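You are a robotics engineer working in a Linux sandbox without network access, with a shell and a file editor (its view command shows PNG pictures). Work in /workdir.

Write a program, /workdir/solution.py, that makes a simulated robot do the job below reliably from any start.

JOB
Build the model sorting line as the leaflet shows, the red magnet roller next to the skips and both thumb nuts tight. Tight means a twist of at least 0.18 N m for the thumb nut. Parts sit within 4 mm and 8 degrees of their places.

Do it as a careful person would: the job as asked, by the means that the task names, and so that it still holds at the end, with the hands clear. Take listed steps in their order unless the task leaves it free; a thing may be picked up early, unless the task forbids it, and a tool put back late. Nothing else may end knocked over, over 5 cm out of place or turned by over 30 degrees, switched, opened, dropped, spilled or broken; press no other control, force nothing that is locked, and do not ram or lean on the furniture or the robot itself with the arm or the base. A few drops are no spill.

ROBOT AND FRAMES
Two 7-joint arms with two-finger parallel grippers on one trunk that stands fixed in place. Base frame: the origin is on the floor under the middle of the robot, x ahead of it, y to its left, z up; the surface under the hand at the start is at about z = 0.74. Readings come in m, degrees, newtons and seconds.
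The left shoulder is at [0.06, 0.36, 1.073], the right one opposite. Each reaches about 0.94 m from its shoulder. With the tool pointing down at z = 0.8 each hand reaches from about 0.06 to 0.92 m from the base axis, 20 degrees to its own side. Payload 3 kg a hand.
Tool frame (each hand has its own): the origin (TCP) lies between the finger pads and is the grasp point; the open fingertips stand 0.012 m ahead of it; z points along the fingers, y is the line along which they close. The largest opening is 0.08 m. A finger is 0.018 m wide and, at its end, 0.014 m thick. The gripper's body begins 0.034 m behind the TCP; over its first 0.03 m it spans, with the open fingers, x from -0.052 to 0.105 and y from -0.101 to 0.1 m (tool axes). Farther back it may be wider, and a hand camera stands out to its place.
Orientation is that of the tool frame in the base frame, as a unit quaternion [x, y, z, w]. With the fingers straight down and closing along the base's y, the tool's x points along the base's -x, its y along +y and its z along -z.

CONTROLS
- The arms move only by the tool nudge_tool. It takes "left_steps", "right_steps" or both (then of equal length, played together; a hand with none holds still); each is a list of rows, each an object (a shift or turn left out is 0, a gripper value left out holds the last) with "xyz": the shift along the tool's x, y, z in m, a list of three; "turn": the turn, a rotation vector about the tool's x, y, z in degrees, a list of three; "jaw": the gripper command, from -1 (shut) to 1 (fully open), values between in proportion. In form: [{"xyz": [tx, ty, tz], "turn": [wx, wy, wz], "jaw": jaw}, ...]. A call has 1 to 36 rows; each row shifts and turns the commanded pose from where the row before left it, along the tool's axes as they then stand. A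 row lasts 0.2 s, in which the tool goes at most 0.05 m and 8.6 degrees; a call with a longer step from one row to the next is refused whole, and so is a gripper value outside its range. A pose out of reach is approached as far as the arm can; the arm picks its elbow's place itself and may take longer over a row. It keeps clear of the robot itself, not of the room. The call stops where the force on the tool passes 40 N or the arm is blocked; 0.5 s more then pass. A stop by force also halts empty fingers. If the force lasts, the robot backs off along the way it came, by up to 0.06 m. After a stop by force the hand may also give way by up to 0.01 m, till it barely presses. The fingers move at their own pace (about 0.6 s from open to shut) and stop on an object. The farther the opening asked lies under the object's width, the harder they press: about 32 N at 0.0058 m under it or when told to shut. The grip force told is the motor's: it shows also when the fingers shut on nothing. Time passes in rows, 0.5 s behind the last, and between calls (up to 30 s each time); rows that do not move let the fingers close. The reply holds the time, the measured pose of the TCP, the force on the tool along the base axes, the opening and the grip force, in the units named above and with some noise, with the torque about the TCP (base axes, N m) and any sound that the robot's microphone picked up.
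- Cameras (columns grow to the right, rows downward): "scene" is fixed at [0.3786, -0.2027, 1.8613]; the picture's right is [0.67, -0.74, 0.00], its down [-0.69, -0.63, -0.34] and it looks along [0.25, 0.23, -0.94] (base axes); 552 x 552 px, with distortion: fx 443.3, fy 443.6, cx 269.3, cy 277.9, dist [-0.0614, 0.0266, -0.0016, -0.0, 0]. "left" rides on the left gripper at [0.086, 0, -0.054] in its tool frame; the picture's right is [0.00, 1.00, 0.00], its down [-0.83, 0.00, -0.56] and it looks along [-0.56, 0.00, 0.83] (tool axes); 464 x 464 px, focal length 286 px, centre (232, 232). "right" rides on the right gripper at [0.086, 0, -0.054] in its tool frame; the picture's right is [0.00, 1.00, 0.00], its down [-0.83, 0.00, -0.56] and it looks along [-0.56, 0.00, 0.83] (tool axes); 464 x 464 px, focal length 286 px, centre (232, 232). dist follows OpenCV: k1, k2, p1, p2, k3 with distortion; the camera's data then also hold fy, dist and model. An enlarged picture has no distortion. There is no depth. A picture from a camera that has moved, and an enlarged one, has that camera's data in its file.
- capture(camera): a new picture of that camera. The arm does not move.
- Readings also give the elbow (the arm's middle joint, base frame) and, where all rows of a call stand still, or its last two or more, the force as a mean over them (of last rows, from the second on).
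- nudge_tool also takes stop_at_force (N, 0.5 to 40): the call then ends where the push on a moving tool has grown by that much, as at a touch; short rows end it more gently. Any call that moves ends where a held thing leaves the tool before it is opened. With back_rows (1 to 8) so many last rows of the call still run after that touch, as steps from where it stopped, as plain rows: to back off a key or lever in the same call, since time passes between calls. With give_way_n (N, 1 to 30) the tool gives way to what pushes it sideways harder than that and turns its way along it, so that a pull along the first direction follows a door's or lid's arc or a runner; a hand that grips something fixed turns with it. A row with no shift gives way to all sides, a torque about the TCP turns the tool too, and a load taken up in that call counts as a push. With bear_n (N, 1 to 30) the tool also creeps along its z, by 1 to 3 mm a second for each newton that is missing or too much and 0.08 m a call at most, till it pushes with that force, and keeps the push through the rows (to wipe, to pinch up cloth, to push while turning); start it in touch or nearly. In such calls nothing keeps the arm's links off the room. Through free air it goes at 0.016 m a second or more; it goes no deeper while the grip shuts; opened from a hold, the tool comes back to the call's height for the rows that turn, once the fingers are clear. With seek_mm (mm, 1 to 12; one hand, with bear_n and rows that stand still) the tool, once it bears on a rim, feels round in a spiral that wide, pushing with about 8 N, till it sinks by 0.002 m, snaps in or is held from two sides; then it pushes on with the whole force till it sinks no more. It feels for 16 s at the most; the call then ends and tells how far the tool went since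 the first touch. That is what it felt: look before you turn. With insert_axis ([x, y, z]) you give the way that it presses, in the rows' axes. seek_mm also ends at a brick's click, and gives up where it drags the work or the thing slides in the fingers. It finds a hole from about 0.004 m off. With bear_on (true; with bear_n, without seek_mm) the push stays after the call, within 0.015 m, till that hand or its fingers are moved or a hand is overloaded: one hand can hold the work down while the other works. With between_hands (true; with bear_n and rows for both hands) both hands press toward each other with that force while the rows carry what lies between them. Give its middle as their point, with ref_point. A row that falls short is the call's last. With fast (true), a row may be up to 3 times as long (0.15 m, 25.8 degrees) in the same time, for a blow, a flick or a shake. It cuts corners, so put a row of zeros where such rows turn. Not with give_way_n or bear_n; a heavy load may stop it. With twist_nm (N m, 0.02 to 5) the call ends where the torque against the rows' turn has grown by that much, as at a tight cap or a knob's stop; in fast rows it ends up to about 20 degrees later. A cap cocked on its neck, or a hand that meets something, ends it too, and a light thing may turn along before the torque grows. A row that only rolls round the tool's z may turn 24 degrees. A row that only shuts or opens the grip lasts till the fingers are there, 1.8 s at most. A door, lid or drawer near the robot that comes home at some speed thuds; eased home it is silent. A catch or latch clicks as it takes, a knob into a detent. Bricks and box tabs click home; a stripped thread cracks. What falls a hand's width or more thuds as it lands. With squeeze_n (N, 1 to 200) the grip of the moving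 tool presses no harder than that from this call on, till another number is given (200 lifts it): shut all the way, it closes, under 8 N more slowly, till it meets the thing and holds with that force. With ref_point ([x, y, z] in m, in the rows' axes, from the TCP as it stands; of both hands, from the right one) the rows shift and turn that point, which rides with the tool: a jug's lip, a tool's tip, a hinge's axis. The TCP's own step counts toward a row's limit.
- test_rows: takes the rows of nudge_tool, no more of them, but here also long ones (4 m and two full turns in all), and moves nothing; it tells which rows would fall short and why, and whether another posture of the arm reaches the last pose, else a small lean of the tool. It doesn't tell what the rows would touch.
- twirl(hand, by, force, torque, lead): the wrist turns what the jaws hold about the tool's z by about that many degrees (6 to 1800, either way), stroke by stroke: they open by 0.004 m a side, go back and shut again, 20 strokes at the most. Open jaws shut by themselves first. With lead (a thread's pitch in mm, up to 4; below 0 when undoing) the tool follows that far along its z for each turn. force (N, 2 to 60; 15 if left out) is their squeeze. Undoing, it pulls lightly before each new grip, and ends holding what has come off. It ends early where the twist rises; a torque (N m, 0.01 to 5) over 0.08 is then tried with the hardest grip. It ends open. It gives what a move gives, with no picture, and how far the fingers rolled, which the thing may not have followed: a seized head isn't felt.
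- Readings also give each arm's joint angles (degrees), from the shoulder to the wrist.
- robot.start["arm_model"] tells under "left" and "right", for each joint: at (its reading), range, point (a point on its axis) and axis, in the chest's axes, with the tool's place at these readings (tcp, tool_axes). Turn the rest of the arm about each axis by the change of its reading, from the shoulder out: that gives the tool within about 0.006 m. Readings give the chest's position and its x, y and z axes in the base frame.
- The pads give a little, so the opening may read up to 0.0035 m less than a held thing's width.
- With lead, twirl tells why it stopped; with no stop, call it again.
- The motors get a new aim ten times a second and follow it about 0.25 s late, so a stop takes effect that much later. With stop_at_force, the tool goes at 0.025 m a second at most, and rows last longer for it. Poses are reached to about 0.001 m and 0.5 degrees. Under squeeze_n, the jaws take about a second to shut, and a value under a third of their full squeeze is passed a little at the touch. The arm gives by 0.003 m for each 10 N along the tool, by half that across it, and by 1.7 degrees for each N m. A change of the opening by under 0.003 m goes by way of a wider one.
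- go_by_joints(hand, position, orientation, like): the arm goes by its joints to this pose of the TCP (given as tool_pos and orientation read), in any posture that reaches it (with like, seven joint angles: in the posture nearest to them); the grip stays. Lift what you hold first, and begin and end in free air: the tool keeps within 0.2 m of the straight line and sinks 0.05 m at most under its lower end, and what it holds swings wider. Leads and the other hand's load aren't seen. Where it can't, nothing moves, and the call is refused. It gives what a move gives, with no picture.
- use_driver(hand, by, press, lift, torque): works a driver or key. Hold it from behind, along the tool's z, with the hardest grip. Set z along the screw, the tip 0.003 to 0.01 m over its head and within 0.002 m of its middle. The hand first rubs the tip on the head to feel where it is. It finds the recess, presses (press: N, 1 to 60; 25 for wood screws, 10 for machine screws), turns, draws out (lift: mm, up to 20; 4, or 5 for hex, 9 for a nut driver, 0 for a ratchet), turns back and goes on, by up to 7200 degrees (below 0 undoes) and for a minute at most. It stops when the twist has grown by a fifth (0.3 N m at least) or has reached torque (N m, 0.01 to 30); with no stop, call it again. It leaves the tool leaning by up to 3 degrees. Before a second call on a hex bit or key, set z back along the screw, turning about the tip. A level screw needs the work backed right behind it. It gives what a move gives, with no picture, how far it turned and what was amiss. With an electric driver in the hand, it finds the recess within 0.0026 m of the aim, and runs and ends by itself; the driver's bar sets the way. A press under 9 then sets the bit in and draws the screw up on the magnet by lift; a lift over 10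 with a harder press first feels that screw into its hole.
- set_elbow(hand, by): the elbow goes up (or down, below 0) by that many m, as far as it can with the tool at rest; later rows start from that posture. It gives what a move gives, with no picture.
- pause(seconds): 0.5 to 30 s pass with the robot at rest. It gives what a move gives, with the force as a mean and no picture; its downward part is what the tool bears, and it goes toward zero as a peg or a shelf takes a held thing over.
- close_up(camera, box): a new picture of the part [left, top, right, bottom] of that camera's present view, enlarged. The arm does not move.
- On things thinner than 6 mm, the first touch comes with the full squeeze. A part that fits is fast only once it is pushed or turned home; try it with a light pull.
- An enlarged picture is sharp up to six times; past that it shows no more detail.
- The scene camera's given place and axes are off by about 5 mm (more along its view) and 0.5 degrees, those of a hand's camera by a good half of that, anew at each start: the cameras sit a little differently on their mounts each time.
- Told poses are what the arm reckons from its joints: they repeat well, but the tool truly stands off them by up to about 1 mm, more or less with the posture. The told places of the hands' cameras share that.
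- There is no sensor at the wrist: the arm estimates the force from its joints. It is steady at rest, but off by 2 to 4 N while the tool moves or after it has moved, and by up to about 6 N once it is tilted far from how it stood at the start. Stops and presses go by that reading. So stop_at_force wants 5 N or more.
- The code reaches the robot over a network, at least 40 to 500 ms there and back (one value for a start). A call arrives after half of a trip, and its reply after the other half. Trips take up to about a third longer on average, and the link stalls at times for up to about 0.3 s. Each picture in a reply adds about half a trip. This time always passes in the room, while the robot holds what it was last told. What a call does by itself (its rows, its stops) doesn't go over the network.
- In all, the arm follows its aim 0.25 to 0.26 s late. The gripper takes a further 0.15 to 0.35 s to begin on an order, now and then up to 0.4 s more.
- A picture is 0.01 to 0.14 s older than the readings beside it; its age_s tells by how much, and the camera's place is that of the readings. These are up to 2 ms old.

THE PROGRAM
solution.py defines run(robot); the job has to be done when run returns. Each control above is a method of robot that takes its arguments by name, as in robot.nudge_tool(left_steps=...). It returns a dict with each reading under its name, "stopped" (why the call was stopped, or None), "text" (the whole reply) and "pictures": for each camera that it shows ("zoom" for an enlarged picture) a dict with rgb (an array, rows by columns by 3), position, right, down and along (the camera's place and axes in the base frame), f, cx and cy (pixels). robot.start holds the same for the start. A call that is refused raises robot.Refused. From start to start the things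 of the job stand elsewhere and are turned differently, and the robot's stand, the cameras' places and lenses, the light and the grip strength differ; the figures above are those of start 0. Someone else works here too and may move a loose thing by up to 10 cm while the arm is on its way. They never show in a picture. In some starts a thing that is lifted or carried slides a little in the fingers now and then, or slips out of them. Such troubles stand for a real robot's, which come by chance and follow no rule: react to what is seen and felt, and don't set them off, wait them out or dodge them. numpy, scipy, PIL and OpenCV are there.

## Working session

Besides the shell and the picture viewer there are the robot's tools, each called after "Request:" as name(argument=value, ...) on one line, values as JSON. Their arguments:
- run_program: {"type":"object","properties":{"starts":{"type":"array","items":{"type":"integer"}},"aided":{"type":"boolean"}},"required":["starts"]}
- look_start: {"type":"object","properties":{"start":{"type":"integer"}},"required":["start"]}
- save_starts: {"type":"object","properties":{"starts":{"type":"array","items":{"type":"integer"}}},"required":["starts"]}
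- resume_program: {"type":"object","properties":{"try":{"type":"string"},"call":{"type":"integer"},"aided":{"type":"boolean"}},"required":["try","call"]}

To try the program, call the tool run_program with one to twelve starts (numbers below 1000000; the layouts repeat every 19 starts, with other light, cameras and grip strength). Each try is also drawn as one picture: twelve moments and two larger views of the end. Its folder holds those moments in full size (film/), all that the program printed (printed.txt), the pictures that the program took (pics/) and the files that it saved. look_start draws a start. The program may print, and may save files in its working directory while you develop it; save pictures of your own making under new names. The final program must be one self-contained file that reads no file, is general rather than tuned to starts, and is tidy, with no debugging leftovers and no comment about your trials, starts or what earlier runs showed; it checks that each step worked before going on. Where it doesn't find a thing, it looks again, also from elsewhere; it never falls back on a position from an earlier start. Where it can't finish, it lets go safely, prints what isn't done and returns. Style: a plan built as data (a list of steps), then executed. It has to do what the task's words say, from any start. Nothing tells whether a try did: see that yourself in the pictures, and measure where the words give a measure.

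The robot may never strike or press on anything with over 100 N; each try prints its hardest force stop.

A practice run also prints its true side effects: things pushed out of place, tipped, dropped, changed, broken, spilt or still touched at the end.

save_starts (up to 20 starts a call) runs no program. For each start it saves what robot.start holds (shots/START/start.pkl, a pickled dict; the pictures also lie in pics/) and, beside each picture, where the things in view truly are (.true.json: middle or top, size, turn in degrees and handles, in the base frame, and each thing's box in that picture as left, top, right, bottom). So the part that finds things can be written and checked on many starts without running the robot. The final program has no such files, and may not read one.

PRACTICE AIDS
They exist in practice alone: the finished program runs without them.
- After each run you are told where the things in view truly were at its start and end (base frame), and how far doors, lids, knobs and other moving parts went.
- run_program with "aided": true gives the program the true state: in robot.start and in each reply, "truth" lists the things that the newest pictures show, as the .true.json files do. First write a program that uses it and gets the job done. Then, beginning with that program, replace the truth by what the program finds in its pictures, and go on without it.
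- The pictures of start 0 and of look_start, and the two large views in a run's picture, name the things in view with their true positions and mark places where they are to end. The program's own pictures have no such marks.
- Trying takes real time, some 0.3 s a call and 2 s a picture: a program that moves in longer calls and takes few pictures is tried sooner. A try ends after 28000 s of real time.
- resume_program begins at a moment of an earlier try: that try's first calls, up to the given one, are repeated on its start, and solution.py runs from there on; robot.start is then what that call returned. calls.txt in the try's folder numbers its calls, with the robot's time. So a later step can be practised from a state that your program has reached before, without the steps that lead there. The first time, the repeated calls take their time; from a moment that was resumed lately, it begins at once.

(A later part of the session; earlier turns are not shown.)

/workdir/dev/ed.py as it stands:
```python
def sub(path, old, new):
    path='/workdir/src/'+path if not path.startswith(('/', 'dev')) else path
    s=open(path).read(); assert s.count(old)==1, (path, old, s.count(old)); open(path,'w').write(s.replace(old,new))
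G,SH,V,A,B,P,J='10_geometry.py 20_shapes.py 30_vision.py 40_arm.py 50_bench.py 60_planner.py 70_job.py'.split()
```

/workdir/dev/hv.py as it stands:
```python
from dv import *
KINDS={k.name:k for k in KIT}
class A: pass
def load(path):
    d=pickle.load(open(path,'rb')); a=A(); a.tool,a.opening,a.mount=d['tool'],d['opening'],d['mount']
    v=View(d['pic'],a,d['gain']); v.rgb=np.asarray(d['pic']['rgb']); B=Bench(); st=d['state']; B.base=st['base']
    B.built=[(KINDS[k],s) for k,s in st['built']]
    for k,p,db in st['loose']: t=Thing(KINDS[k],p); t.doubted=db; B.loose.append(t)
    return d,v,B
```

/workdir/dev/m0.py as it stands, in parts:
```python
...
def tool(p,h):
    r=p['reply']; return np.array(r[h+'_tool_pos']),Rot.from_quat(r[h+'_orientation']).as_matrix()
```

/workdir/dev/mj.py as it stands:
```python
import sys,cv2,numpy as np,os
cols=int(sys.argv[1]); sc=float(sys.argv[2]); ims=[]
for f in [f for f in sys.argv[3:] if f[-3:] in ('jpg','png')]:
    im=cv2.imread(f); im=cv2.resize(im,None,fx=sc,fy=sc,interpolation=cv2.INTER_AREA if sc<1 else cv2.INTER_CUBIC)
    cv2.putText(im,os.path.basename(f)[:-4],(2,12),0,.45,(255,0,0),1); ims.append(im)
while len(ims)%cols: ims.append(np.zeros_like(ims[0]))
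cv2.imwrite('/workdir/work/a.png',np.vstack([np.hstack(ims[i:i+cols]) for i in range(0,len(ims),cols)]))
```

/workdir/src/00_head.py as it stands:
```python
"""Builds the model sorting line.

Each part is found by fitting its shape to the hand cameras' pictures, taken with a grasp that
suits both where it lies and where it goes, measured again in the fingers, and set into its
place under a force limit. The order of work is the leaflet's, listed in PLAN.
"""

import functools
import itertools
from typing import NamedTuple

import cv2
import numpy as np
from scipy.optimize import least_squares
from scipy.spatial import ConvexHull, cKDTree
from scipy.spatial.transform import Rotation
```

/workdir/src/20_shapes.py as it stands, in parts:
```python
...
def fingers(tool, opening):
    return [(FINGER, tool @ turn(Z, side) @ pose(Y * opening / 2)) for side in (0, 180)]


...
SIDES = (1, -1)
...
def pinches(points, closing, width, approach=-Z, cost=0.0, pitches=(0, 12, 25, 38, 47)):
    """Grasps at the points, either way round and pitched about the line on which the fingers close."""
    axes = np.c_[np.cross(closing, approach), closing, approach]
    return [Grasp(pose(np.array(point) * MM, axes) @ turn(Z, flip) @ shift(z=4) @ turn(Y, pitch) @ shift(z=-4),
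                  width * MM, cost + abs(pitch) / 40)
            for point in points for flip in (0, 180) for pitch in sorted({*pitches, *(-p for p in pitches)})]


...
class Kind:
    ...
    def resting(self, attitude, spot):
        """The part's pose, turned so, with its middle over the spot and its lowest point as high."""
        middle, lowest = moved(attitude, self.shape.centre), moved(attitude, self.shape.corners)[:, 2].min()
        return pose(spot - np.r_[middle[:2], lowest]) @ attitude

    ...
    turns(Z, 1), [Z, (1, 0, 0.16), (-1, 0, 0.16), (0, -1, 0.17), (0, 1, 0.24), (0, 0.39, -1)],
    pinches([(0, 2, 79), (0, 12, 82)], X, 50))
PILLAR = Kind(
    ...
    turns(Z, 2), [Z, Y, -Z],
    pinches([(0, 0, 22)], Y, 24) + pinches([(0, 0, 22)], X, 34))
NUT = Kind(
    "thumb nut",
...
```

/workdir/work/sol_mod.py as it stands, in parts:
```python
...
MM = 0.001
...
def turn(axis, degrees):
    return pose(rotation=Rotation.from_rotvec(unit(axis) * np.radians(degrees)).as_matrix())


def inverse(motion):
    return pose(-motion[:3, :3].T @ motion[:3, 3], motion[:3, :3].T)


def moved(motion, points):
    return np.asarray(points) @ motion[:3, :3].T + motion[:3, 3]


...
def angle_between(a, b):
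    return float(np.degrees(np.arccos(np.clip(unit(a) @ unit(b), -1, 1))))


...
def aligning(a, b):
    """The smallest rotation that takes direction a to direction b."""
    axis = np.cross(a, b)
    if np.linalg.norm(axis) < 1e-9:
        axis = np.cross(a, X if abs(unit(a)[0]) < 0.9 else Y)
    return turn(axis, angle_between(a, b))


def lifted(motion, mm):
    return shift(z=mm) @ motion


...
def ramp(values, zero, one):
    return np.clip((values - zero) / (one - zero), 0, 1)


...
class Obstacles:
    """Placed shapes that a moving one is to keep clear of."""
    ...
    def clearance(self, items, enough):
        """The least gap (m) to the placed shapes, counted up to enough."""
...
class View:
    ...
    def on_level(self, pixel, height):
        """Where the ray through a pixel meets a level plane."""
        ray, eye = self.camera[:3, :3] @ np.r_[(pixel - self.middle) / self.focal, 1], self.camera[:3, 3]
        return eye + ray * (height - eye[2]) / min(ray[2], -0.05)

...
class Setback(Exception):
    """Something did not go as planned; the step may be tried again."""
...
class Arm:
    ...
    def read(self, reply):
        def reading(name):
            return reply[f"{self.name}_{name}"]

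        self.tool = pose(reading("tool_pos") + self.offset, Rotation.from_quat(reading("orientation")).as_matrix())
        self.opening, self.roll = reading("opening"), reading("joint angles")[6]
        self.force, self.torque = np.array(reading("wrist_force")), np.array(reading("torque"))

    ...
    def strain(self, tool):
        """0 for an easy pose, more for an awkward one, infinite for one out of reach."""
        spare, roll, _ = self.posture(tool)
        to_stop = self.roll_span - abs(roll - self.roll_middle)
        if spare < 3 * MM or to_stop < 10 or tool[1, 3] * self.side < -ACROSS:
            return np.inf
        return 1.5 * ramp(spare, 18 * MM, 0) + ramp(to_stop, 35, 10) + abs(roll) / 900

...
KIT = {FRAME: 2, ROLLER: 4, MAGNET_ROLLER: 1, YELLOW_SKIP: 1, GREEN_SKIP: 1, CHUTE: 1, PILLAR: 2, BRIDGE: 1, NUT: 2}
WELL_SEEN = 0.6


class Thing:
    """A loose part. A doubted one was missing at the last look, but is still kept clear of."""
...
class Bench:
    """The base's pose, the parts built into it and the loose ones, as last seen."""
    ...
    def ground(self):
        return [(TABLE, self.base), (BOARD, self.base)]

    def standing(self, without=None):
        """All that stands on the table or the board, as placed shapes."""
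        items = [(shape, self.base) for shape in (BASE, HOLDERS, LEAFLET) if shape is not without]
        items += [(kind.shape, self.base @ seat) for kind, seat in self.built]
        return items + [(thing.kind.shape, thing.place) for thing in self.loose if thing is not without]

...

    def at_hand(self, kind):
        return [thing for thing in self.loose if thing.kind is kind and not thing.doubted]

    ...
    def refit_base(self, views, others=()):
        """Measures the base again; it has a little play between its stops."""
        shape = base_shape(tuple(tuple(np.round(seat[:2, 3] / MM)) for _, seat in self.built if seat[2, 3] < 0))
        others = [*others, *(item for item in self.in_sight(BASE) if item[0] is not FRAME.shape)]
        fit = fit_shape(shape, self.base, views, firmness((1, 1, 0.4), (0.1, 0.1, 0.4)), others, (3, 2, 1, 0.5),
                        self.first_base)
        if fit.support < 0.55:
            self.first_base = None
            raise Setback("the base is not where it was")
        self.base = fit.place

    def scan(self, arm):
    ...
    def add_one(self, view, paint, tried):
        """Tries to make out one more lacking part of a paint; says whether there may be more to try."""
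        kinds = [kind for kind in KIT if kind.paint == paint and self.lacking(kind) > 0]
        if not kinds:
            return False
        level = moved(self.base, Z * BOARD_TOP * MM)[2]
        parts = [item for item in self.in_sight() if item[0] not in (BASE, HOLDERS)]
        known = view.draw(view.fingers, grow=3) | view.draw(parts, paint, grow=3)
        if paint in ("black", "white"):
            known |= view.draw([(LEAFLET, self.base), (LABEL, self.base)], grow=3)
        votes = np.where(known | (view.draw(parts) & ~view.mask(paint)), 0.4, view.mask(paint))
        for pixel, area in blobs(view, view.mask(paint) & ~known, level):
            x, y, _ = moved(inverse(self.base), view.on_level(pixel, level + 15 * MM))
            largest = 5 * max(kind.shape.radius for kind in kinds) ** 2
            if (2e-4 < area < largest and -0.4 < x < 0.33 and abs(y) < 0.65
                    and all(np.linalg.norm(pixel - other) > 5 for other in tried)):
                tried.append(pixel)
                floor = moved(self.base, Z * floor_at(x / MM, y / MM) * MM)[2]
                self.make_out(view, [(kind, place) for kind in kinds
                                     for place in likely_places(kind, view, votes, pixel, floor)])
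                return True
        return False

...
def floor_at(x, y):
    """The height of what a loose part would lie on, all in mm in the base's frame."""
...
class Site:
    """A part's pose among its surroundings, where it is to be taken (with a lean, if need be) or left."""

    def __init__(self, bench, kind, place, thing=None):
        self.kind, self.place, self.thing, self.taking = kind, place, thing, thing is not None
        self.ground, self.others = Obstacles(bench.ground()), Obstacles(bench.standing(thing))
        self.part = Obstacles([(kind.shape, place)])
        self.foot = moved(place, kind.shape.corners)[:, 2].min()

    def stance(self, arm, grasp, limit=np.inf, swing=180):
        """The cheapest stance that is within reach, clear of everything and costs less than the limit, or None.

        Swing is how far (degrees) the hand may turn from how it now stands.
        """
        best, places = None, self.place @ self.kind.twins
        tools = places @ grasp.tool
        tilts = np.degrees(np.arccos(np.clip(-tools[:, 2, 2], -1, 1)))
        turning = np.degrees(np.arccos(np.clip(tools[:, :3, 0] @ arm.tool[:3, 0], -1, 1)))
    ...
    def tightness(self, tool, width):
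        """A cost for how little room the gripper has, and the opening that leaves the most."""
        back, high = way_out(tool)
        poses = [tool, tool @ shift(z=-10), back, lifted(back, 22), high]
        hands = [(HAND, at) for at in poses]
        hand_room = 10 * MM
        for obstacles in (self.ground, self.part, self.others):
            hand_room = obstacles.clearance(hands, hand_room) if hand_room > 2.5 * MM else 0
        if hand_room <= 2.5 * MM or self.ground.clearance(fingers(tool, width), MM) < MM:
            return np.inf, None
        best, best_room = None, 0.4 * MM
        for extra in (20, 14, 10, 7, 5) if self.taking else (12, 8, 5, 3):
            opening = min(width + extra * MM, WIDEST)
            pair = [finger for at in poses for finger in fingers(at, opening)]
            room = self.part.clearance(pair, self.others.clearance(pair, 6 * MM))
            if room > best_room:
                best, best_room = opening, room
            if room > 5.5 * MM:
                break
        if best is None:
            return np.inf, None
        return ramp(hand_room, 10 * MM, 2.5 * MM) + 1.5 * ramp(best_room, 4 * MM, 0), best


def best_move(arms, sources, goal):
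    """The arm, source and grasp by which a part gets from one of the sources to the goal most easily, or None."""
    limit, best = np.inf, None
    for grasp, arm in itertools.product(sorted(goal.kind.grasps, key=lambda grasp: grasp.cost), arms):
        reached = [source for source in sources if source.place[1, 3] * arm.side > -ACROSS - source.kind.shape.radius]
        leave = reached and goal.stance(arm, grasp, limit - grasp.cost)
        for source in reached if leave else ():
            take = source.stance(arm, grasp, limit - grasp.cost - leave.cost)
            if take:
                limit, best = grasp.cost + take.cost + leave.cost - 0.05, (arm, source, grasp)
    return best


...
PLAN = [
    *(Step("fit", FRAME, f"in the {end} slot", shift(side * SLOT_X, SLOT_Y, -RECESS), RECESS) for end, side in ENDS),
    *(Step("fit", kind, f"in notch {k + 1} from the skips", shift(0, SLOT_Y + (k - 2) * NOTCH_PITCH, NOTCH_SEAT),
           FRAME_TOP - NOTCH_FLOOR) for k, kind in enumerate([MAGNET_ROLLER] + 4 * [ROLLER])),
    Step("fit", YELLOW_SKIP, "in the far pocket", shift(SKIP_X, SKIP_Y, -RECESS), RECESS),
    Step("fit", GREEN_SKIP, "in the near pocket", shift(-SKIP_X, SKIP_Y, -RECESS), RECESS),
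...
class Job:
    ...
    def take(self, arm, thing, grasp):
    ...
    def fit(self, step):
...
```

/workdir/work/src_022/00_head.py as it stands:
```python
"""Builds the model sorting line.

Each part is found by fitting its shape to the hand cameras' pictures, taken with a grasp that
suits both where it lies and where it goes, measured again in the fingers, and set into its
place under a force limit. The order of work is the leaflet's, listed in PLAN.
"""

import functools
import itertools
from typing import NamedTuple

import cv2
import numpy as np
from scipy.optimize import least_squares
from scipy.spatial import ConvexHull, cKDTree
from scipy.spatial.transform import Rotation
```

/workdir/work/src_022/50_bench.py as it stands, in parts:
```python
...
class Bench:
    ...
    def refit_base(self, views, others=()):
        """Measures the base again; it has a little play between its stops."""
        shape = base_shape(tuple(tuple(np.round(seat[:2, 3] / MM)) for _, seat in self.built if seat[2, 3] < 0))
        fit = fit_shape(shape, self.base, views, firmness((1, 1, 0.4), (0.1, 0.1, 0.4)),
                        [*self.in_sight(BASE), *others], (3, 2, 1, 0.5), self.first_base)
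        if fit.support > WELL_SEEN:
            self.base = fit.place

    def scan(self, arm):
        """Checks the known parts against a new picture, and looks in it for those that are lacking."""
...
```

```bash
cd /workdir/dev && cat > /tmp/e3.py <<'EOF'
import sys; sys.path.insert(0,'/workdir/dev')
from ed import *
sub(P, '''    """A part's pose among its surroundings, where it is to be taken (with a lean, if need be) or left."""

    def __init__(self, bench, kind, place, thing=None):
        self.kind, self.place, self.thing, self.taking = kind, place, thing, thing is not None
''','''    """A part's pose among its surroundings, where it is to be taken (with a lean, if need be) or left.

    The margin is the least room (mm) for the hand; the fingers need a fifth of it.
    """

    def __init__(self, bench, kind, place, thing=None, margin=3.0):
        self.kind, self.place, self.thing, self.taking = kind, place, thing, thing is not None
        self.margin = margin * MM
''')
sub(P, '''            hand_room = obstacles.clearance(hands, hand_room) if hand_room > 2.5 * MM else 0
        if hand_room <= 2.5 * MM or self.ground.clearance(fingers(tool, width), MM) < MM:
            return np.inf, None
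        best, best_room = None, 0.4 * MM
        for extra in (20, 14, 10, 7, 5) if self.taking else (12, 8, 5, 3):''','''            hand_room = obstacles.clearance(hands, hand_room) if hand_room > self.margin else 0
        if hand_room <= self.margin or self.ground.clearance(fingers(tool, width), MM) < self.margin / 3:
            return np.inf, None
        best, best_room = None, self.margin / 5
        for extra in (20, 14, 10, 7, 5, 3) if self.taking else (12, 8, 5, 3):''')
sub(P, "return ramp(hand_room, 10 * MM, 2.5 * MM) + 1.5", "return 2.5 * ramp(hand_room, 10 * MM, 0) ** 2 + 1.5")
EOF
python3 /tmp/e3.py && cat > t_plan.py <<'EOF'
from hv import *
import glob,time
from multiprocessing import Pool
class R:
    def __init__(s,n): s.start=pickle.load(open(f'/workdir/shots/{n}/start.pkl','rb'))
ST=pickle.load(open('/workdir/work/states.pkl','rb'))
def bench(n):
    st=ST[n]; B=Bench(); B.base=B.first_base=st['base']; B.loose=[Thing(KINDS[k],p) for k,p,_ in st['loose']]; return B
def one(n):
    job=Job(R(n)); job.bench=B=bench(n); out=[]; t=time.time()
    for i,st in enumerate(PLAN[:15]):
        goal=Site(B,st.kind,B.base@st.seat); best=best_move(job.arms,[Site(B,st.kind,th.place,th) for th in B.at_hand(st.kind)],goal)
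        if best is None:
            thing=B.at_hand(st.kind)[0]; out.append(f'  {i} {st.kind.name} NONE at {thing.middle} up {thing.place[2,:3]}')
        else:
            arm,src,g=best; thing=src.thing; take=src.stance(arm,g); leave=goal.stance(arm,g)
            if take.cost+leave.cost+g.cost>VERB:
                out.append(f'  {i} {st.kind.name} {arm.name} at {g.tool[:3,3]*1e3} z {g.tool[:3,2].round(1)} w{g.width*1e3:.0f} take {take.cost:.1f} tilt {angle_between(take.tool[:3,2],-Z):.0f} str {arm.strain(take.tool):.1f} o{take.opening*1e3:.0f} | leave {leave.cost:.1f} tilt {angle_between(leave.tool[:3,2],-Z):.0f} o{leave.opening*1e3:.0f}')
        B.loose.remove(thing); B.built.append((st.kind,st.seat))
    return f'layout {n} {time.time()-t:.0f}s\n'+'\n'.join(out)
VERB=float(os.environ.get('VERB',2.5))
if __name__=='__main__':
    for t in Pool(2).imap(one,list(map(int,sys.argv[1:])) or sorted(ST)): print(t,flush=True)
EOF
export OMP_NUM_THREADS=1 OPENBLAS_NUM_THREADS=1; VERB=0 python3 t_plan.py 4; time python3 t_plan.py
```

```text
layout 4 13s
  0 side frame left at [ 0. 18. 48.] z [ 0.  0. -1.] w8 take 0.2 tilt 1 str 0.1 o28 | leave 0.2 tilt 0 o20
  1 side frame left at [ 0. 18. 48.] z [ 0.  0. -1.] w8 take 0.2 tilt 0 str 0.1 o28 | leave 0.2 tilt 0 o20
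  2 red magnet roller left at [0.  0.  3.5] z [ 0.  0. -1.] w20 take 0.6 tilt 0 str 0.0 o25 | leave 0.0 tilt 0 o32
  3 black roller left at [6.  0.  3.5] z [ 0.  0. -1.] w20 take 0.0 tilt 1 str 0.0 o40 | leave 2.6 tilt 30 o23
  4 black roller left at [6.  0.  3.5] z [ 0.  0. -1.] w20 take 0.5 tilt 0 str 0.0 o27 | leave 2.6 tilt 30 o23
  5 black roller left at [0.  0.  3.5] z [ 0.  0. -1.] w20 take 0.6 tilt 0 str 0.0 o25 | leave 1.8 tilt 30 o23
  6 black roller left at [0.  0.  3.5] z [ 0.  0. -1.] w20 take 0.0 tilt 0 str 0.0 o40 | leave 1.6 tilt 40 o32
  7 yellow skip right at [ 0.   20.65 37.  ] z [ 0.  0. -1.] w3 take 0.4 tilt 0 str 0.0 o23 | leave 0.0 tilt 0 o15
  8 green skip right at [ 0.   20.65 37.  ] z [ 0.  0. -1.] w3 take 0.0 tilt 1 str 0.0 o23 | leave 0.0 tilt 0 o15
  9 feed chute right at [ 0.  2. 79.] z [ 0.  0. -1.] w50 take 0.9 tilt 3 str 0.5 o70 | leave 0.2 tilt 0 o62
  10 pillar right at [ 0.  0. 81.] z [ 0.  0. -1.] w20 take 0.0 tilt 0 str 0.0 o40 | leave 0.2 tilt 0 o32
  11 pillar right at [ 0.  0. 81.] z [ 0.  0. -1.] w20 take 0.0 tilt 0 str 0.0 o40 | leave 0.2 tilt 0 o32
  12 camera bridge right at [ 0.  0. 22.] z [ 0.  0. -1.] w24 take 0.2 tilt 0 str 0.1 o44 | leave 0.0 tilt 0 o36
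  13 thumb nut right at [ 0.   0.  16.5] z [ 0.  0. -1.] w29 take 0.0 tilt 0 str 0.0 o49 | leave 0.0 tilt 0 o41
  14 thumb nut right at [ 0.   0.  16.5] z [ 0.  0. -1.] w29 take 0.2 tilt 0 str 0.1 o49 | leave 0.0 tilt 0 o41
layout 0 13s
  3 black roller left at [6.  0.  3.5] z [ 0.  0. -1.] w20 take 0.0 tilt 0 str 0.0 o40 | leave 2.6 tilt 30 o23
  4 black roller left at [6.  0.  3.5] z [ 0.  0. -1.] w20 take 0.5 tilt 0 str 0.0 o27 | leave 2.6 tilt 30 o23
layout 1 12s
  3 black roller left at [6.  0.  3.5] z [ 0.  0. -1.] w20 take 0.0 tilt 0 str 0.0 o40 | leave 2.6 tilt 30 o23
  4 black roller left at [6.  0.  3.5] z [ 0.  0. -1.] w20 take 0.6 tilt 0 str 0.0 o25 | leave 2.6 tilt 30 o23
  7 yellow skip right at [25.6  0.  37. ] z [ 0.  0. -1.] w3 take 2.2 tilt 6 str 0.9 o23 | leave 0.2 tilt 0 o15
  8 green skip NONE at [ 0.681 -0.135  0.769] up [ 0.013 -0.011  1.   ]
layout 2 14s
  3 black roller left at [6.  0.  3.5] z [ 0.  0. -1.] w20 take 0.0 tilt 1 str 0.0 o40 | leave 2.6 tilt 30 o23
  4 black roller left at [6.  0.  3.5] z [ 0.  0. -1.] w20 take 0.6 tilt 0 str 0.0 o25 | leave 2.6 tilt 30 o23
  9 feed chute NONE at [ 0.906 -0.326  0.79 ] up [0.004 0.004 1.   ]
layout 3 13s
  3 black roller left at [6.  0.  3.5] z [ 0.  0. -1.] w20 take 0.0 tilt 1 str 0.0 o40 | leave 2.6 tilt 30 o23
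  4 black roller left at [6.  0.  3.5] z [ 0.  0. -1.] w20 take 0.6 tilt 0 str 0.0 o25 | leave 2.6 tilt 30 o23
layout 4 17s
  3 black roller left at [6.  0.  3.5] z [ 0.  0. -1.] w20 take 0.0 tilt 1 str 0.0 o40 | leave 2.6 tilt 30 o23
  4 black roller left at [6.  0.  3.5] z [ 0.  0. -1.] w20 take 0.5 tilt 0 str 0.0 o27 | leave 2.6 tilt 30 o23
layout 5 16s
  3 black roller left at [6.  0.  3.5] z [ 0.  0. -1.] w20 take 0.0 tilt 0 str 0.0 o40 | leave 2.6 tilt 30 o23
  4 black roller left at [6.  0.  3.5] z [ 0.  0. -1.] w20 take 0.2 tilt 0 str 0.0 o27 | leave 2.6 tilt 30 o23
layout 6 17s
  3 black roller left at [6.  0.  3.5] z [ 0.  0. -1.] w20 take 0.0 tilt 1 str 0.0 o40 | leave 2.6 tilt 30 o23
  4 black roller right at [6.  0.  3.5] z [ 0.  0. -1.] w20 take 0.6 tilt 0 str 0.0 o27 | leave 2.6 tilt 30 o23
layout 7 17s
  3 black roller left at [6.  0.  3.5] z [ 0.  0. -1.] w20 take 0.0 tilt 2 str 0.0 o40 | leave 2.6 tilt 30 o23
  4 black roller left at [6.  0.  3.5] z [ 0.  0. -1.] w20 take 0.5 tilt 1 str 0.0 o27 | leave 2.6 tilt 30 o23
layout 8 15s
  3 black roller left at [6.  0.  3.5] z [ 0.  0. -1.] w20 take 0.0 tilt 1 str 0.0 o40 | leave 2.6 tilt 30 o23
  4 black roller left at [6.  0.  3.5] z [ 0.  0. -1.] w20 take 0.5 tilt 0 str 0.0 o27 | leave 2.6 tilt 30 o23
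  7 yellow skip NONE at [ 0.659 -0.266  0.768] up [0.006 0.002 1.   ]
  8 green skip right at [ 1.69  20.65  36.625] z [-0.4  0.  -0.9] w3 take 0.6 tilt 25 str 0.0 o23 | leave 1.1 tilt 25 o15
layout 9 13s
  3 black roller left at [6.  0.  3.5] z [ 0.  0. -1.] w20 take 0.0 tilt 1 str 0.0 o40 | leave 2.6 tilt 30 o23
  4 black roller left at [6.  0.  3.5] z [ 0.  0. -1.] w20 take 0.5 tilt 0 str 0.0 o27 | leave 2.6 tilt 30 o23
  9 feed chute right at [ 0.    10.31  81.625] z [-0.   0.4 -0.9] w50 take 3.6 tilt 28 str 1.0 o70 | leave 0.7 tilt 25 o62
layout 10 15s
  3 black roller left at [6.  0.  3.5] z [ 0.  0. -1.] w20 take 0.0 tilt 0 str 0.0 o40 | leave 2.6 tilt 30 o23
  4 black roller left at [6.  0.  3.5] z [ 0.  0. -1.] w20 take 0.6 tilt 0 str 0.0 o25 | leave 2.6 tilt 30 o23
  9 feed chute NONE at [ 0.454 -0.231  0.769] up [-0.959 -0.004  0.284]
layout 11 16s
  1 side frame left at [ 0. 45. 48.] z [ 0.  0. -1.] w8 take 2.4 tilt 6 str 1.6 o28 | leave 0.2 tilt 0 o20
  3 black roller left at [6.  0.  3.5] z [ 0.  0. -1.] w20 take 0.0 tilt 0 str 0.0 o40 | leave 2.6 tilt 30 o23
  4 black roller left at [6.  0.  3.5] z [ 0.  0. -1.] w20 take 0.5 tilt 0 str 0.0 o27 | leave 2.6 tilt 30 o23
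  12 camera bridge right at [-1.69   0.    21.625] z [ 0.4  0.  -0.9] w24 take 1.8 tilt 28 str 0.5 o44 | leave 0.6 tilt 25 o36
layout 12 10s
  3 black roller left at [6.  0.  3.5] z [ 0.  0. -1.] w20 take 0.0 tilt 0 str 0.0 o40 | leave 2.6 tilt 30 o23
  4 black roller left at [6.  0.  3.5] z [ 0.  0. -1.] w20 take 0.5 tilt 1 str 0.0 o27 | leave 2.6 tilt 30 o23
  12 camera bridge NONE at [ 0.664 -0.346  0.754] up [-0.004  1.     0.013]
layout 13 16s
  3 black roller left at [6.  0.  3.5] z [ 0.  0. -1.] w20 take 0.0 tilt 1 str 0.0 o40 | leave 2.6 tilt 30 o23
  4 black roller left at [6.  0.  3.5] z [ 0.  0. -1.] w20 take 0.6 tilt 0 str 0.0 o25 | leave 2.6 tilt 30 o23
layout 17 16s
  3 black roller left at [6.  0.  3.5] z [ 0.  0. -1.] w20 take 0.0 tilt 0 str 0.0 o40 | leave 2.6 tilt 30 o23
  4 black roller left at [6.  0.  3.5] z [ 0.  0. -1.] w20 take 0.6 tilt 1 str 0.0 o25 | leave 2.6 tilt 30 o23
  12 camera bridge right at [-0.832  0.    21.913] z [ 0.2  0.  -1. ] w24 take 2.2 tilt 22 str 0.2 o44 | leave 0.3 tilt 12 o36
real	1m54.531s
user	3m38.960s
sys	0m0.170s
```

```bash
cd /workdir && ls runs/022_start40 | head; sed -n '/\[45\]/,/\[60\]/p;/\[20[0-9]\] TAKE/,/\[23[0-9]\] TAKE/p' runs/022_start40/log.txt | cut -c1-200 | head -30; grep -h "scan.*?" runs/022_start*/log.txt | grep -v "side frame" | cut -c1-160 | head; grep -h examine runs/022_start*/log.txt | awk '$NF<0.8' | cut -c1-140
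```

```text
calls.txt
dbg
film
film.png
log.txt
pics
printed.txt
solution.py
[45] SETBACK the side frame slipped out of the fingers
[49] scan left 1.1s 3 pics +side frame [178.18 289.97  18.81] tilt 3; +side frame [122.06 292.33  14.77] tilt 0
[49] TAKE left side frame [122.06 292.33  14.77] grasp [ 0. 18. 48.] x [ 0. -1.  0.] z [ 0.  0. -1.] cpu 17 real 126 sim 70.8
[51] examine side frame change [-0.3   0.61  1.42  0.81  0.01  0.08] support 0.99
[54]   glide off [ 0.34  0.3  -0.49] [ 0.33 -0.14  0.49] dF [2.2 1.4 0.5] 
[57] held side frame change(tool) [-0.21  0.03  0.2  -0.01 -1.   -0.07] support 0.95 opening 0.0078
[59] held side frame change(tool) [-0.05 -0.01  0.03  0.02 -0.09 -0.08] support 0.99 opening 0.0078
[59] base [0.12 0.35 0.3  0.03 0.03 0.09] support 0.97
[61]   move 1 calls off [0.02 0.44 0.42] [0.25 0.05 0.44]
[62]   glide off [-0.04  0.24  1.22] [ 0.01 -0.03 -0.05] dF [-1.6  0.6  6.1] 
[66] sight side frame off [0.03 1.5  2.15] 1.1 support 0.87
[66] TAKE left side frame [178.49 289.36  18.47] grasp [ 0. 18. 48.] x [ 0. -1.  0.] z [ 0.  0. -1.] cpu 20 real 173 sim 100.8
[69] scan left 0.9s 2 pics ?green skip [  80.37 -218.14    5.25] tilt 1
[69] examine side frame change [-0.33  0.7   1.09  0.76  0.08  0.02] support 0.99
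[72]   glide off [ 0.18 -0.19 -0.61] [0.25 0.11 0.08] dF [ 0.1 -0.1  0. ] 
[75] held side frame change(tool) [-0.09  0.03  0.08  0.02 -0.36 -0.08] support 0.96 opening 0.0078
[77] held side frame change(tool) [-0.14 -0.01  0.12 -0.07 -0.1  -0.06] support 0.98 opening 0.0078
[77] base [-0.09  0.31 -0.43 -0.06  0.07  0.09] support 0.82
[80]   move 2 calls off [0.43 0.55 0.62] [ 0.01 -0.2  -0.22]
[81]   glide off [ 0.05 -0.41  9.12] [-0.15 -0.2  -0.22] dF [1.2 2.1 0.3] stopped in row 5 
[82]   press {} [-0.2 -0.2 -7.3] [-2.3 -0.3  7.3] 
[86] sight side frame off [-0.42 -0.26  1.38] 0.2 support 0.97
[86] TAKE left red magnet roller [ 25.25 331.24  -1.72] grasp [0.  0.  3.5] x [-1.  0.  0.] z [ 0.  0. -1.] cpu 23 real 221 sim 131.8
[89] examine red magnet roller change [-0.13 -0.18  0.36 -0.    0.31  0.  ] support 0.99
[92]   glide off [0.22 0.27 0.11] [-0.23  0.03 -0.07] dF [ 1.9 -1.4  2.4] 
[96] held red magnet roller change(tool) [ 0.23 -0.   -0.27  0.04 -0.18 -0.01] support 0.83 opening 0.0187
[99] held red magnet roller change(tool) [ 0.05  0.01  0.11  0.07  0.23 -0.03] support 0.81 opening 0.0185
[100] base [-0.42  0.14  0.11 -0.04 -0.08  0.13] support 0.9
[102]   move 1 calls off [ 0.    0.28 -0.45] [-0.18  0.24 -0.03]
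[103]   glide off [ 0.5  -0.32  1.95] [ 0.17  0.12 -0.03] dF [ 1.  -0.3  3.6] 
[69] scan left 0.9s 2 pics ?green skip [  80.37 -218.14    5.25] tilt 1
[409] scan right 1.6s 3 pics ?camera bridge [  46.43 -361.1    -0.21] tilt 1
[40] examine side frame change [-0.42  0.44  1.46  0.68  0.23  0.  ] support 0.77
[224] examine green skip change [0. 0. 0. 0. 0. 0.] support 0.7
[212] examine green skip change [-0.99  0.81 -0.01  0.54  0.55  0.27] support 0.77
[68] examine side frame change [0. 0. 0. 0. 0. 0.] support 0.52
[73] examine side frame change [0. 0. 0. 0. 0. 0.] support 0.53
[78] examine side frame change [0. 0. 0. 0. 0. 0.] support 0.53
[83] examine side frame change [0. 0. 0. 0. 0. 0.] support 0.53
[88] examine side frame change [0. 0. 0. 0. 0. 0.] support 0.53
[93] examine side frame change [0. 0. 0. 0. 0. 0.] support 0.5
[98] examine side frame change [0. 0. 0. 0. 0. 0.] support 0.49
[103] examine side frame change [0. 0. 0. 0. 0. 0.] support 0.52
```

```bash
cd /workdir && export OMP_NUM_THREADS=1; (cd dev; python3 t_re.py examine 022_start49 | grep frame | head -4); python3 dev/mj.py 3 1 runs/022_start49/dbg/*_68_scan.jpg runs/022_start49/dbg/*_68_examine.jpg runs/022_start49/dbg/*_68_found.jpg  runs/022_start49/dbg/*_4?_examine.jpg runs/022_start40/dbg/*_224_examine.jpg runs/022_start39/dbg/*_212_examine.jpg; ls runs/022_start49/dbg | grep jpg | sed -n 18,36p; sed -n '/\[3[0-9]\] TAKE/,/\[73\]/p' runs/022_start49/log.txt | cut -c1-170
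```

```text
02249/44_examine side frame [-0.07  0.86  0.25  0.17  0.06 -0.16] 0.93
02249/68_examine side frame [ 0.36  0.21  0.21 -0.27 -0.15 -0.01] 0.88
02249/73_examine side frame [-0.1  -1.8   3.11 -0.68 -0.38 -0.15] 0.87
02249/78_examine side frame [ 0.15 -2.09  3.41 -0.74 -0.8  -0.23] 0.87
018_37_found.jpg
019_37_scan.jpg
020_40_found.jpg
021_40_scan.jpg
022_43_scan.jpg
023_44_examine.jpg
024_51_held.jpg
025_54_held.jpg
026_55_base.jpg
027_55_base.jpg
028_63_sight.jpg
029_66_found.jpg
030_66_scan.jpg
031_68_scan.jpg
032_68_examine.jpg
033_71_found.jpg
034_71_scan.jpg
035_73_scan.jpg
036_73_examine.jpg[ WARN:0@0.024] global loadsave.cpp:275 findDecoder imread_('runs/022_start49/dbg/*_68_found.jpg'): can't open/read file: check file path/integrity
Traceback (most recent call last):
  File "/workdir/dev/mj.py", line 4, in <module>
    im=cv2.imread(f); im=cv2.resize(im,None,fx=sc,fy=sc,interpolation=cv2.INTER_AREA if sc<1 else cv2.INTER_CUBIC)
                         ~~~~~~~~~~^^^^^^^^^^^^^^^^^^^^^^^^^^^^^^^^^^^^^^^^^^^^^^^^^^^^^^^^^^^^^^^^^^^^^^^^^^^^^^^
cv2.error: OpenCV(4.12.0) /io/opencv/modules/imgproc/src/resize.cpp:4208: error: (-215:Assertion failed) !ssize.empty() in function 'resize'
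```

View /workdir/work/a.png

```text
read_image /workdir/work/a.png failed: ret.returncode=1, ret.stderr=b'convert: the picture is 1392x5104 pixels; each side may be at most 4096\n'
```

```bash
cd /workdir && python3 dev/mj.py 3 1 runs/022_start49/dbg/*_68_scan.jpg runs/022_start49/dbg/*_68_examine.jpg runs/022_start49/dbg/*_71_found.jpg  runs/022_start49/dbg/*_44_examine.jpg runs/022_start40/dbg/*_224_examine.jpg runs/022_start39/dbg/*_212_examine.jpg; sed -n '/\[4[0-9]\] TAKE/,/\[73\]/p' runs/022_start49/log.txt | cut -c1-170
```

```text
[40] TAKE left side frame [122.5  292.03  15.24] grasp [ 0.   64.83 47.91] x [ 0.    0.98 -0.21] z [ 0.   -0.21 -0.98] cpu 15 real 104 sim 62.2
[43] scan left 1.2s 1 pics ?side frame [178.71 291.92  15.17] tilt 0; ?camera bridge [ 214.12 -435.32   -7.26] tilt 2
[44] examine side frame change [-0.07  0.86  0.25  0.17  0.06 -0.16] support 0.93
[47]   glide off [ 0.26 -0.   -0.19] [ 0.09 -0.09 -0.1 ] dF [-0.1  0.3  0.6] 
[51] held side frame change(tool) [-0.83  0.08  0.72  0.   -0.36  0.01] support 0.88 opening 0.0078
[54] held side frame change(tool) [ 0.2  -0.08 -0.11 -0.2   0.05 -0.06] support 0.86 opening 0.0078
[55] base [ 0.29  0.35  0.31 -0.   -0.02 -0.1 ] support 0.89
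[57]   move 1 calls off [-0.06 -0.09  0.05] [ 0.09 -0.11  0.04]
[58]   glide off [-0.11 -0.23  1.35] [ 0.01 -0.19  0.05] dF [ 0.  -0.6  3.6] 
[63] sight side frame off [0.25 1.   0.55] 0.3 support 0.94
[66] scan left 1.0s 2 pics +side frame [177.68 292.14  14.48] tilt 0
[66] TAKE left side frame [177.68 292.14  14.48] grasp [ 0. 45. 48.] x [ 0. -1.  0.] z [ 0.  0. -1.] cpu 20 real 177 sim 109.3
[68] scan left 1.5s 1 pics ?side frame [177.68 292.14  14.48] tilt 0
[68] SETBACK the side frame is not where it was
[68] examine side frame change [0. 0. 0. 0. 0. 0.] support 0.52
[71] scan left 1.0s 2 pics +side frame [177.79 291.77  14.7 ] tilt 0
[71] TAKE left side frame [177.79 291.77  14.7 ] grasp [ 0. 45. 48.] x [ 0. -1.  0.] z [ 0.  0. -1.] cpu 23 real 193 sim 122.1
[73] scan left 1.6s 1 pics ?side frame [177.79 291.77  14.7 ] tilt 0
```

View /workdir/work/a.png

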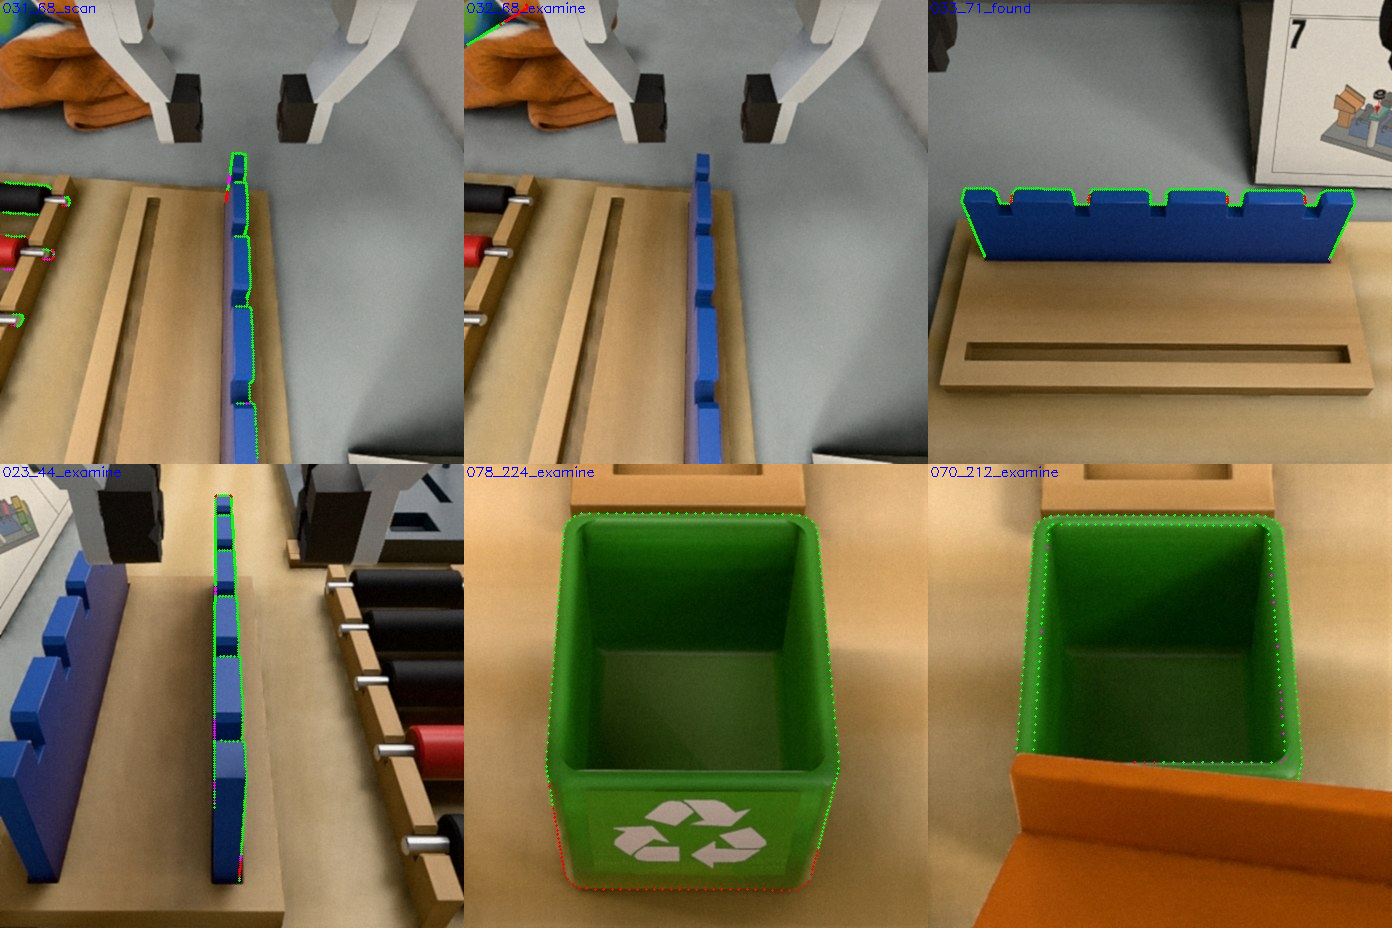

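```bash
cd /workdir/dev && cat > /tmp/e4.py <<'EOF'
import sys; sys.path.insert(0,'/workdir/dev')
from ed import *
sub(P, "else (12, 8, 5, 3):", "else (12, 8, 5, 3, 2):")
sub(P, "(20, 14, 10, 7, 5, 3) if", "(20, 14, 10, 7, 5, 3, 2) if")
sub(SH, "    pinches([(0, 2, 79), (0, 12, 82)], X, 50))", "    pinches([(0, 2, 79), (0, 12, 82)], X, 50) + pinches([(side * 23, -2, 74) for side in SIDES], Y, 55.5, cost=1))")
sub(SH, "pinches([(0, 0, 22)], X, 34))", "pinches([(0, 0, 22)], X, 34)\n    + pinches([(0, side * 5, 24.5) for side in SIDES], X, 34, cost=0.3, pitches=(38, 47, 55)))")
sub(B, '''    def at_hand(self, kind):''', '''    def without(self, *things):
        """The bench as it would be with some loose parts gone."""
        other = copy.copy(self)
        other.loose = [thing for thing in self.loose if thing not in things]
        return other

    def in_way(self, kind, place):
        """The loose parts that lie where a part is to come down."""
        way = Obstacles([(kind.shape, lifted(place, mm)) for mm in (0, 15, 30)])
        return [thing for thing in self.loose if way.clearance([(thing.kind.shape, thing.place)], MM) < MM]

    def floor_under(self, point):
        x, y, _ = moved(inverse(self.base), point) / MM
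        return moved(self.base, np.array([x, y, floor_at(x, y)]) * MM)

    def spare_places(self, kind, rests):
        """Poses with room all round, in which a part could be put down with one of the rests up."""
        obstacles = Obstacles(self.standing())
        for up, spot, yaw in itertools.product(rests, SPARE_SPOTS, (0, 90, 180, 270)):
            place = kind.resting(turn(Z, yaw) @ aligning(up, Z), self.floor_under(moved(self.base, np.r_[spot, 0] * MM)))
            if obstacles.clearance([(kind.shape, place)], 25 * MM) >= 25 * MM:
                yield place

    def at_hand(self, kind):''')
sub(B, "WELL_SEEN = 0.6\n", "WELL_SEEN = 0.6\nSPARE_SPOTS = [(-150, -120), (-150, 120), (-150, 0), (145, 70), (145, -70), (0, -240), (-160, 280), (-160, -260)]\n")
sub('00_head.py', "import functools", "import copy\nimport functools")
sub('00_head.py', "from scipy.optimize import least_squares\nfrom scipy.spatial import ConvexHull, cKDTree", "from scipy.spatial import ConvexHull")
sub(B, '''            x, y, _ = moved(inverse(self.base), view.on_level(pixel, level + 15 * MM))
''','''            point = view.on_level(pixel, level + 15 * MM)
            x, y, _ = moved(inverse(self.base), point)
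''')
sub(B, "floor = moved(self.base, Z * floor_at(x / MM, y / MM) * MM)[2]", "floor = self.floor_under(point)[2]")
sub(B, '''        """Measures the base again; it has a little play between its stops."""''', '''        """Measures the base again, for it has a little play between its stops; says False if it is clearly not there."""''')
sub(B, '''        if fit.support < 0.55:
            self.first_base = None
            raise Setback("the base is not where it was")
        self.base = fit.place
''','''        if fit.support > WELL_SEEN:
            self.base = fit.place
        return fit.evidence > -40 * MM
''')
sub(P, '''def best_move(arms, sources, goal):
    """The arm, source and grasp by which a part gets from one of the sources to the goal most easily, or None."""
    limit, best = np.inf, None
''','''class Move(NamedTuple):
    arm: Arm
    thing: Thing
    grasp: Grasp


def best_move(arms, bench, things, place):
    """The arm, loose part and grasp by which one of the things gets to the place most easily, or None."""
    sources = [Site(bench, thing.kind, thing.place, thing) for thing in things]
    goal = Site(bench.without(*things) if len(things) == 1 else bench, things[0].kind, place)
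    limit, best = np.inf, None
''')
sub(P, "(arm, source, grasp)\n", "Move(arm, source.thing, grasp)\n")
EOF
python3 /tmp/e4.py && python3 - <<'EOF'
s=open('/workdir/dev/t_plan.py').read()
s=s.replace("best=best_move(job.arms,[Site(B,st.kind,th.place,th) for th in B.at_hand(st.kind)],goal)","best=best_move(job.arms,B,B.at_hand(st.kind),B.base@st.seat)")
s=s.replace("arm,src,g=best; thing=src.thing; take=src.stance(arm,g)","arm,thing,g=best; take=Site(B,st.kind,thing.place,thing).stance(arm,g)")
open('/workdir/dev/t_plan.py','w').write(s)
EOF
export OMP_NUM_THREADS=1 OPENBLAS_NUM_THREADS=1; VERB=1 python3 t_plan.py 4 2;  python3 t_plan.py 9 10 12 11 17 1
```

```text
layout 4 18s
  3 black roller left at [0.  0.  3.5] z [ 0.  0. -1.] w20 take 0.0 tilt 1 str 0.0 o40 | leave 1.2 tilt 0 o22
  4 black roller left at [6.  0.  3.5] z [ 0.  0. -1.] w20 take 0.5 tilt 0 str 0.0 o27 | leave 1.4 tilt 0 o22
  5 black roller left at [6.  0.  3.5] z [ 0.  0. -1.] w20 take 0.6 tilt 0 str 0.0 o25 | leave 1.4 tilt 0 o22
  6 black roller left at [0.  0.  3.5] z [ 0.  0. -1.] w20 take 0.0 tilt 0 str 0.0 o40 | leave 1.2 tilt 0 o22
  9 feed chute right at [ 0.  2. 79.] z [ 0.  0. -1.] w50 take 0.9 tilt 3 str 0.5 o70 | leave 0.2 tilt 0 o62
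layout 2 17s
  3 black roller left at [0.  0.  3.5] z [ 0.  0. -1.] w20 take 0.0 tilt 1 str 0.0 o40 | leave 1.2 tilt 0 o22
  4 black roller left at [6.  0.  3.5] z [ 0.  0. -1.] w20 take 0.6 tilt 0 str 0.0 o25 | leave 1.4 tilt 0 o22
  5 black roller left at [6.  0.  3.5] z [ 0.  0. -1.] w20 take 0.5 tilt 0 str 0.0 o27 | leave 1.4 tilt 0 o22
  6 black roller left at [0.  0.  3.5] z [ 0.  0. -1.] w20 take 0.0 tilt 0 str 0.0 o40 | leave 1.2 tilt 0 o22
  9 feed chute right at [-23.  -2.  74.] z [ 0.  0. -1.] w56 take 1.4 tilt 9 str 0.0 o76 | leave 0.3 tilt 0 o68
layout 9 13s
  9 feed chute right at [ 0.    10.31  81.625] z [-0.   0.4 -0.9] w50 take 3.6 tilt 28 str 1.0 o70 | leave 0.7 tilt 25 o62
layout 10 13s
  9 feed chute right at [21.31  -2.    73.625] z [ 0.4  0.  -0.9] w56 take 2.1 tilt 48 str 0.1 o76 | leave 1.4 tilt 25 o64
layout 12 11s
  12 camera bridge right at [ 0.     7.463 23.652] z [ 0.  -0.6 -0.8] w34 take 2.2 tilt 51 str 0.1 o54 | leave 1.7 tilt 38 o46
layout 11 14s
  1 side frame left at [ 0. 45. 48.] z [ 0.  0. -1.] w8 take 2.4 tilt 6 str 1.6 o28 | leave 0.2 tilt 0 o20
  12 camera bridge right at [-1.69   0.    21.625] z [ 0.4  0.  -0.9] w24 take 1.8 tilt 28 str 0.5 o44 | leave 0.6 tilt 25 o36
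layout 17 16s
  12 camera bridge right at [-0.832  0.    21.913] z [ 0.2  0.  -1. ] w24 take 2.2 tilt 22 str 0.2 o44 | leave 0.3 tilt 12 o36
layout 1 12s
  7 yellow skip right at [25.6  0.  37. ] z [ 0.  0. -1.] w3 take 2.2 tilt 6 str 0.9 o23 | leave 0.2 tilt 0 o15
  8 green skip right at [ 2.925  0.    34.728] z [-0.7  0.  -0.7] w44 take 3.2 tilt 34 str 0.0 o64 | leave 2.6 tilt 47 o46
```

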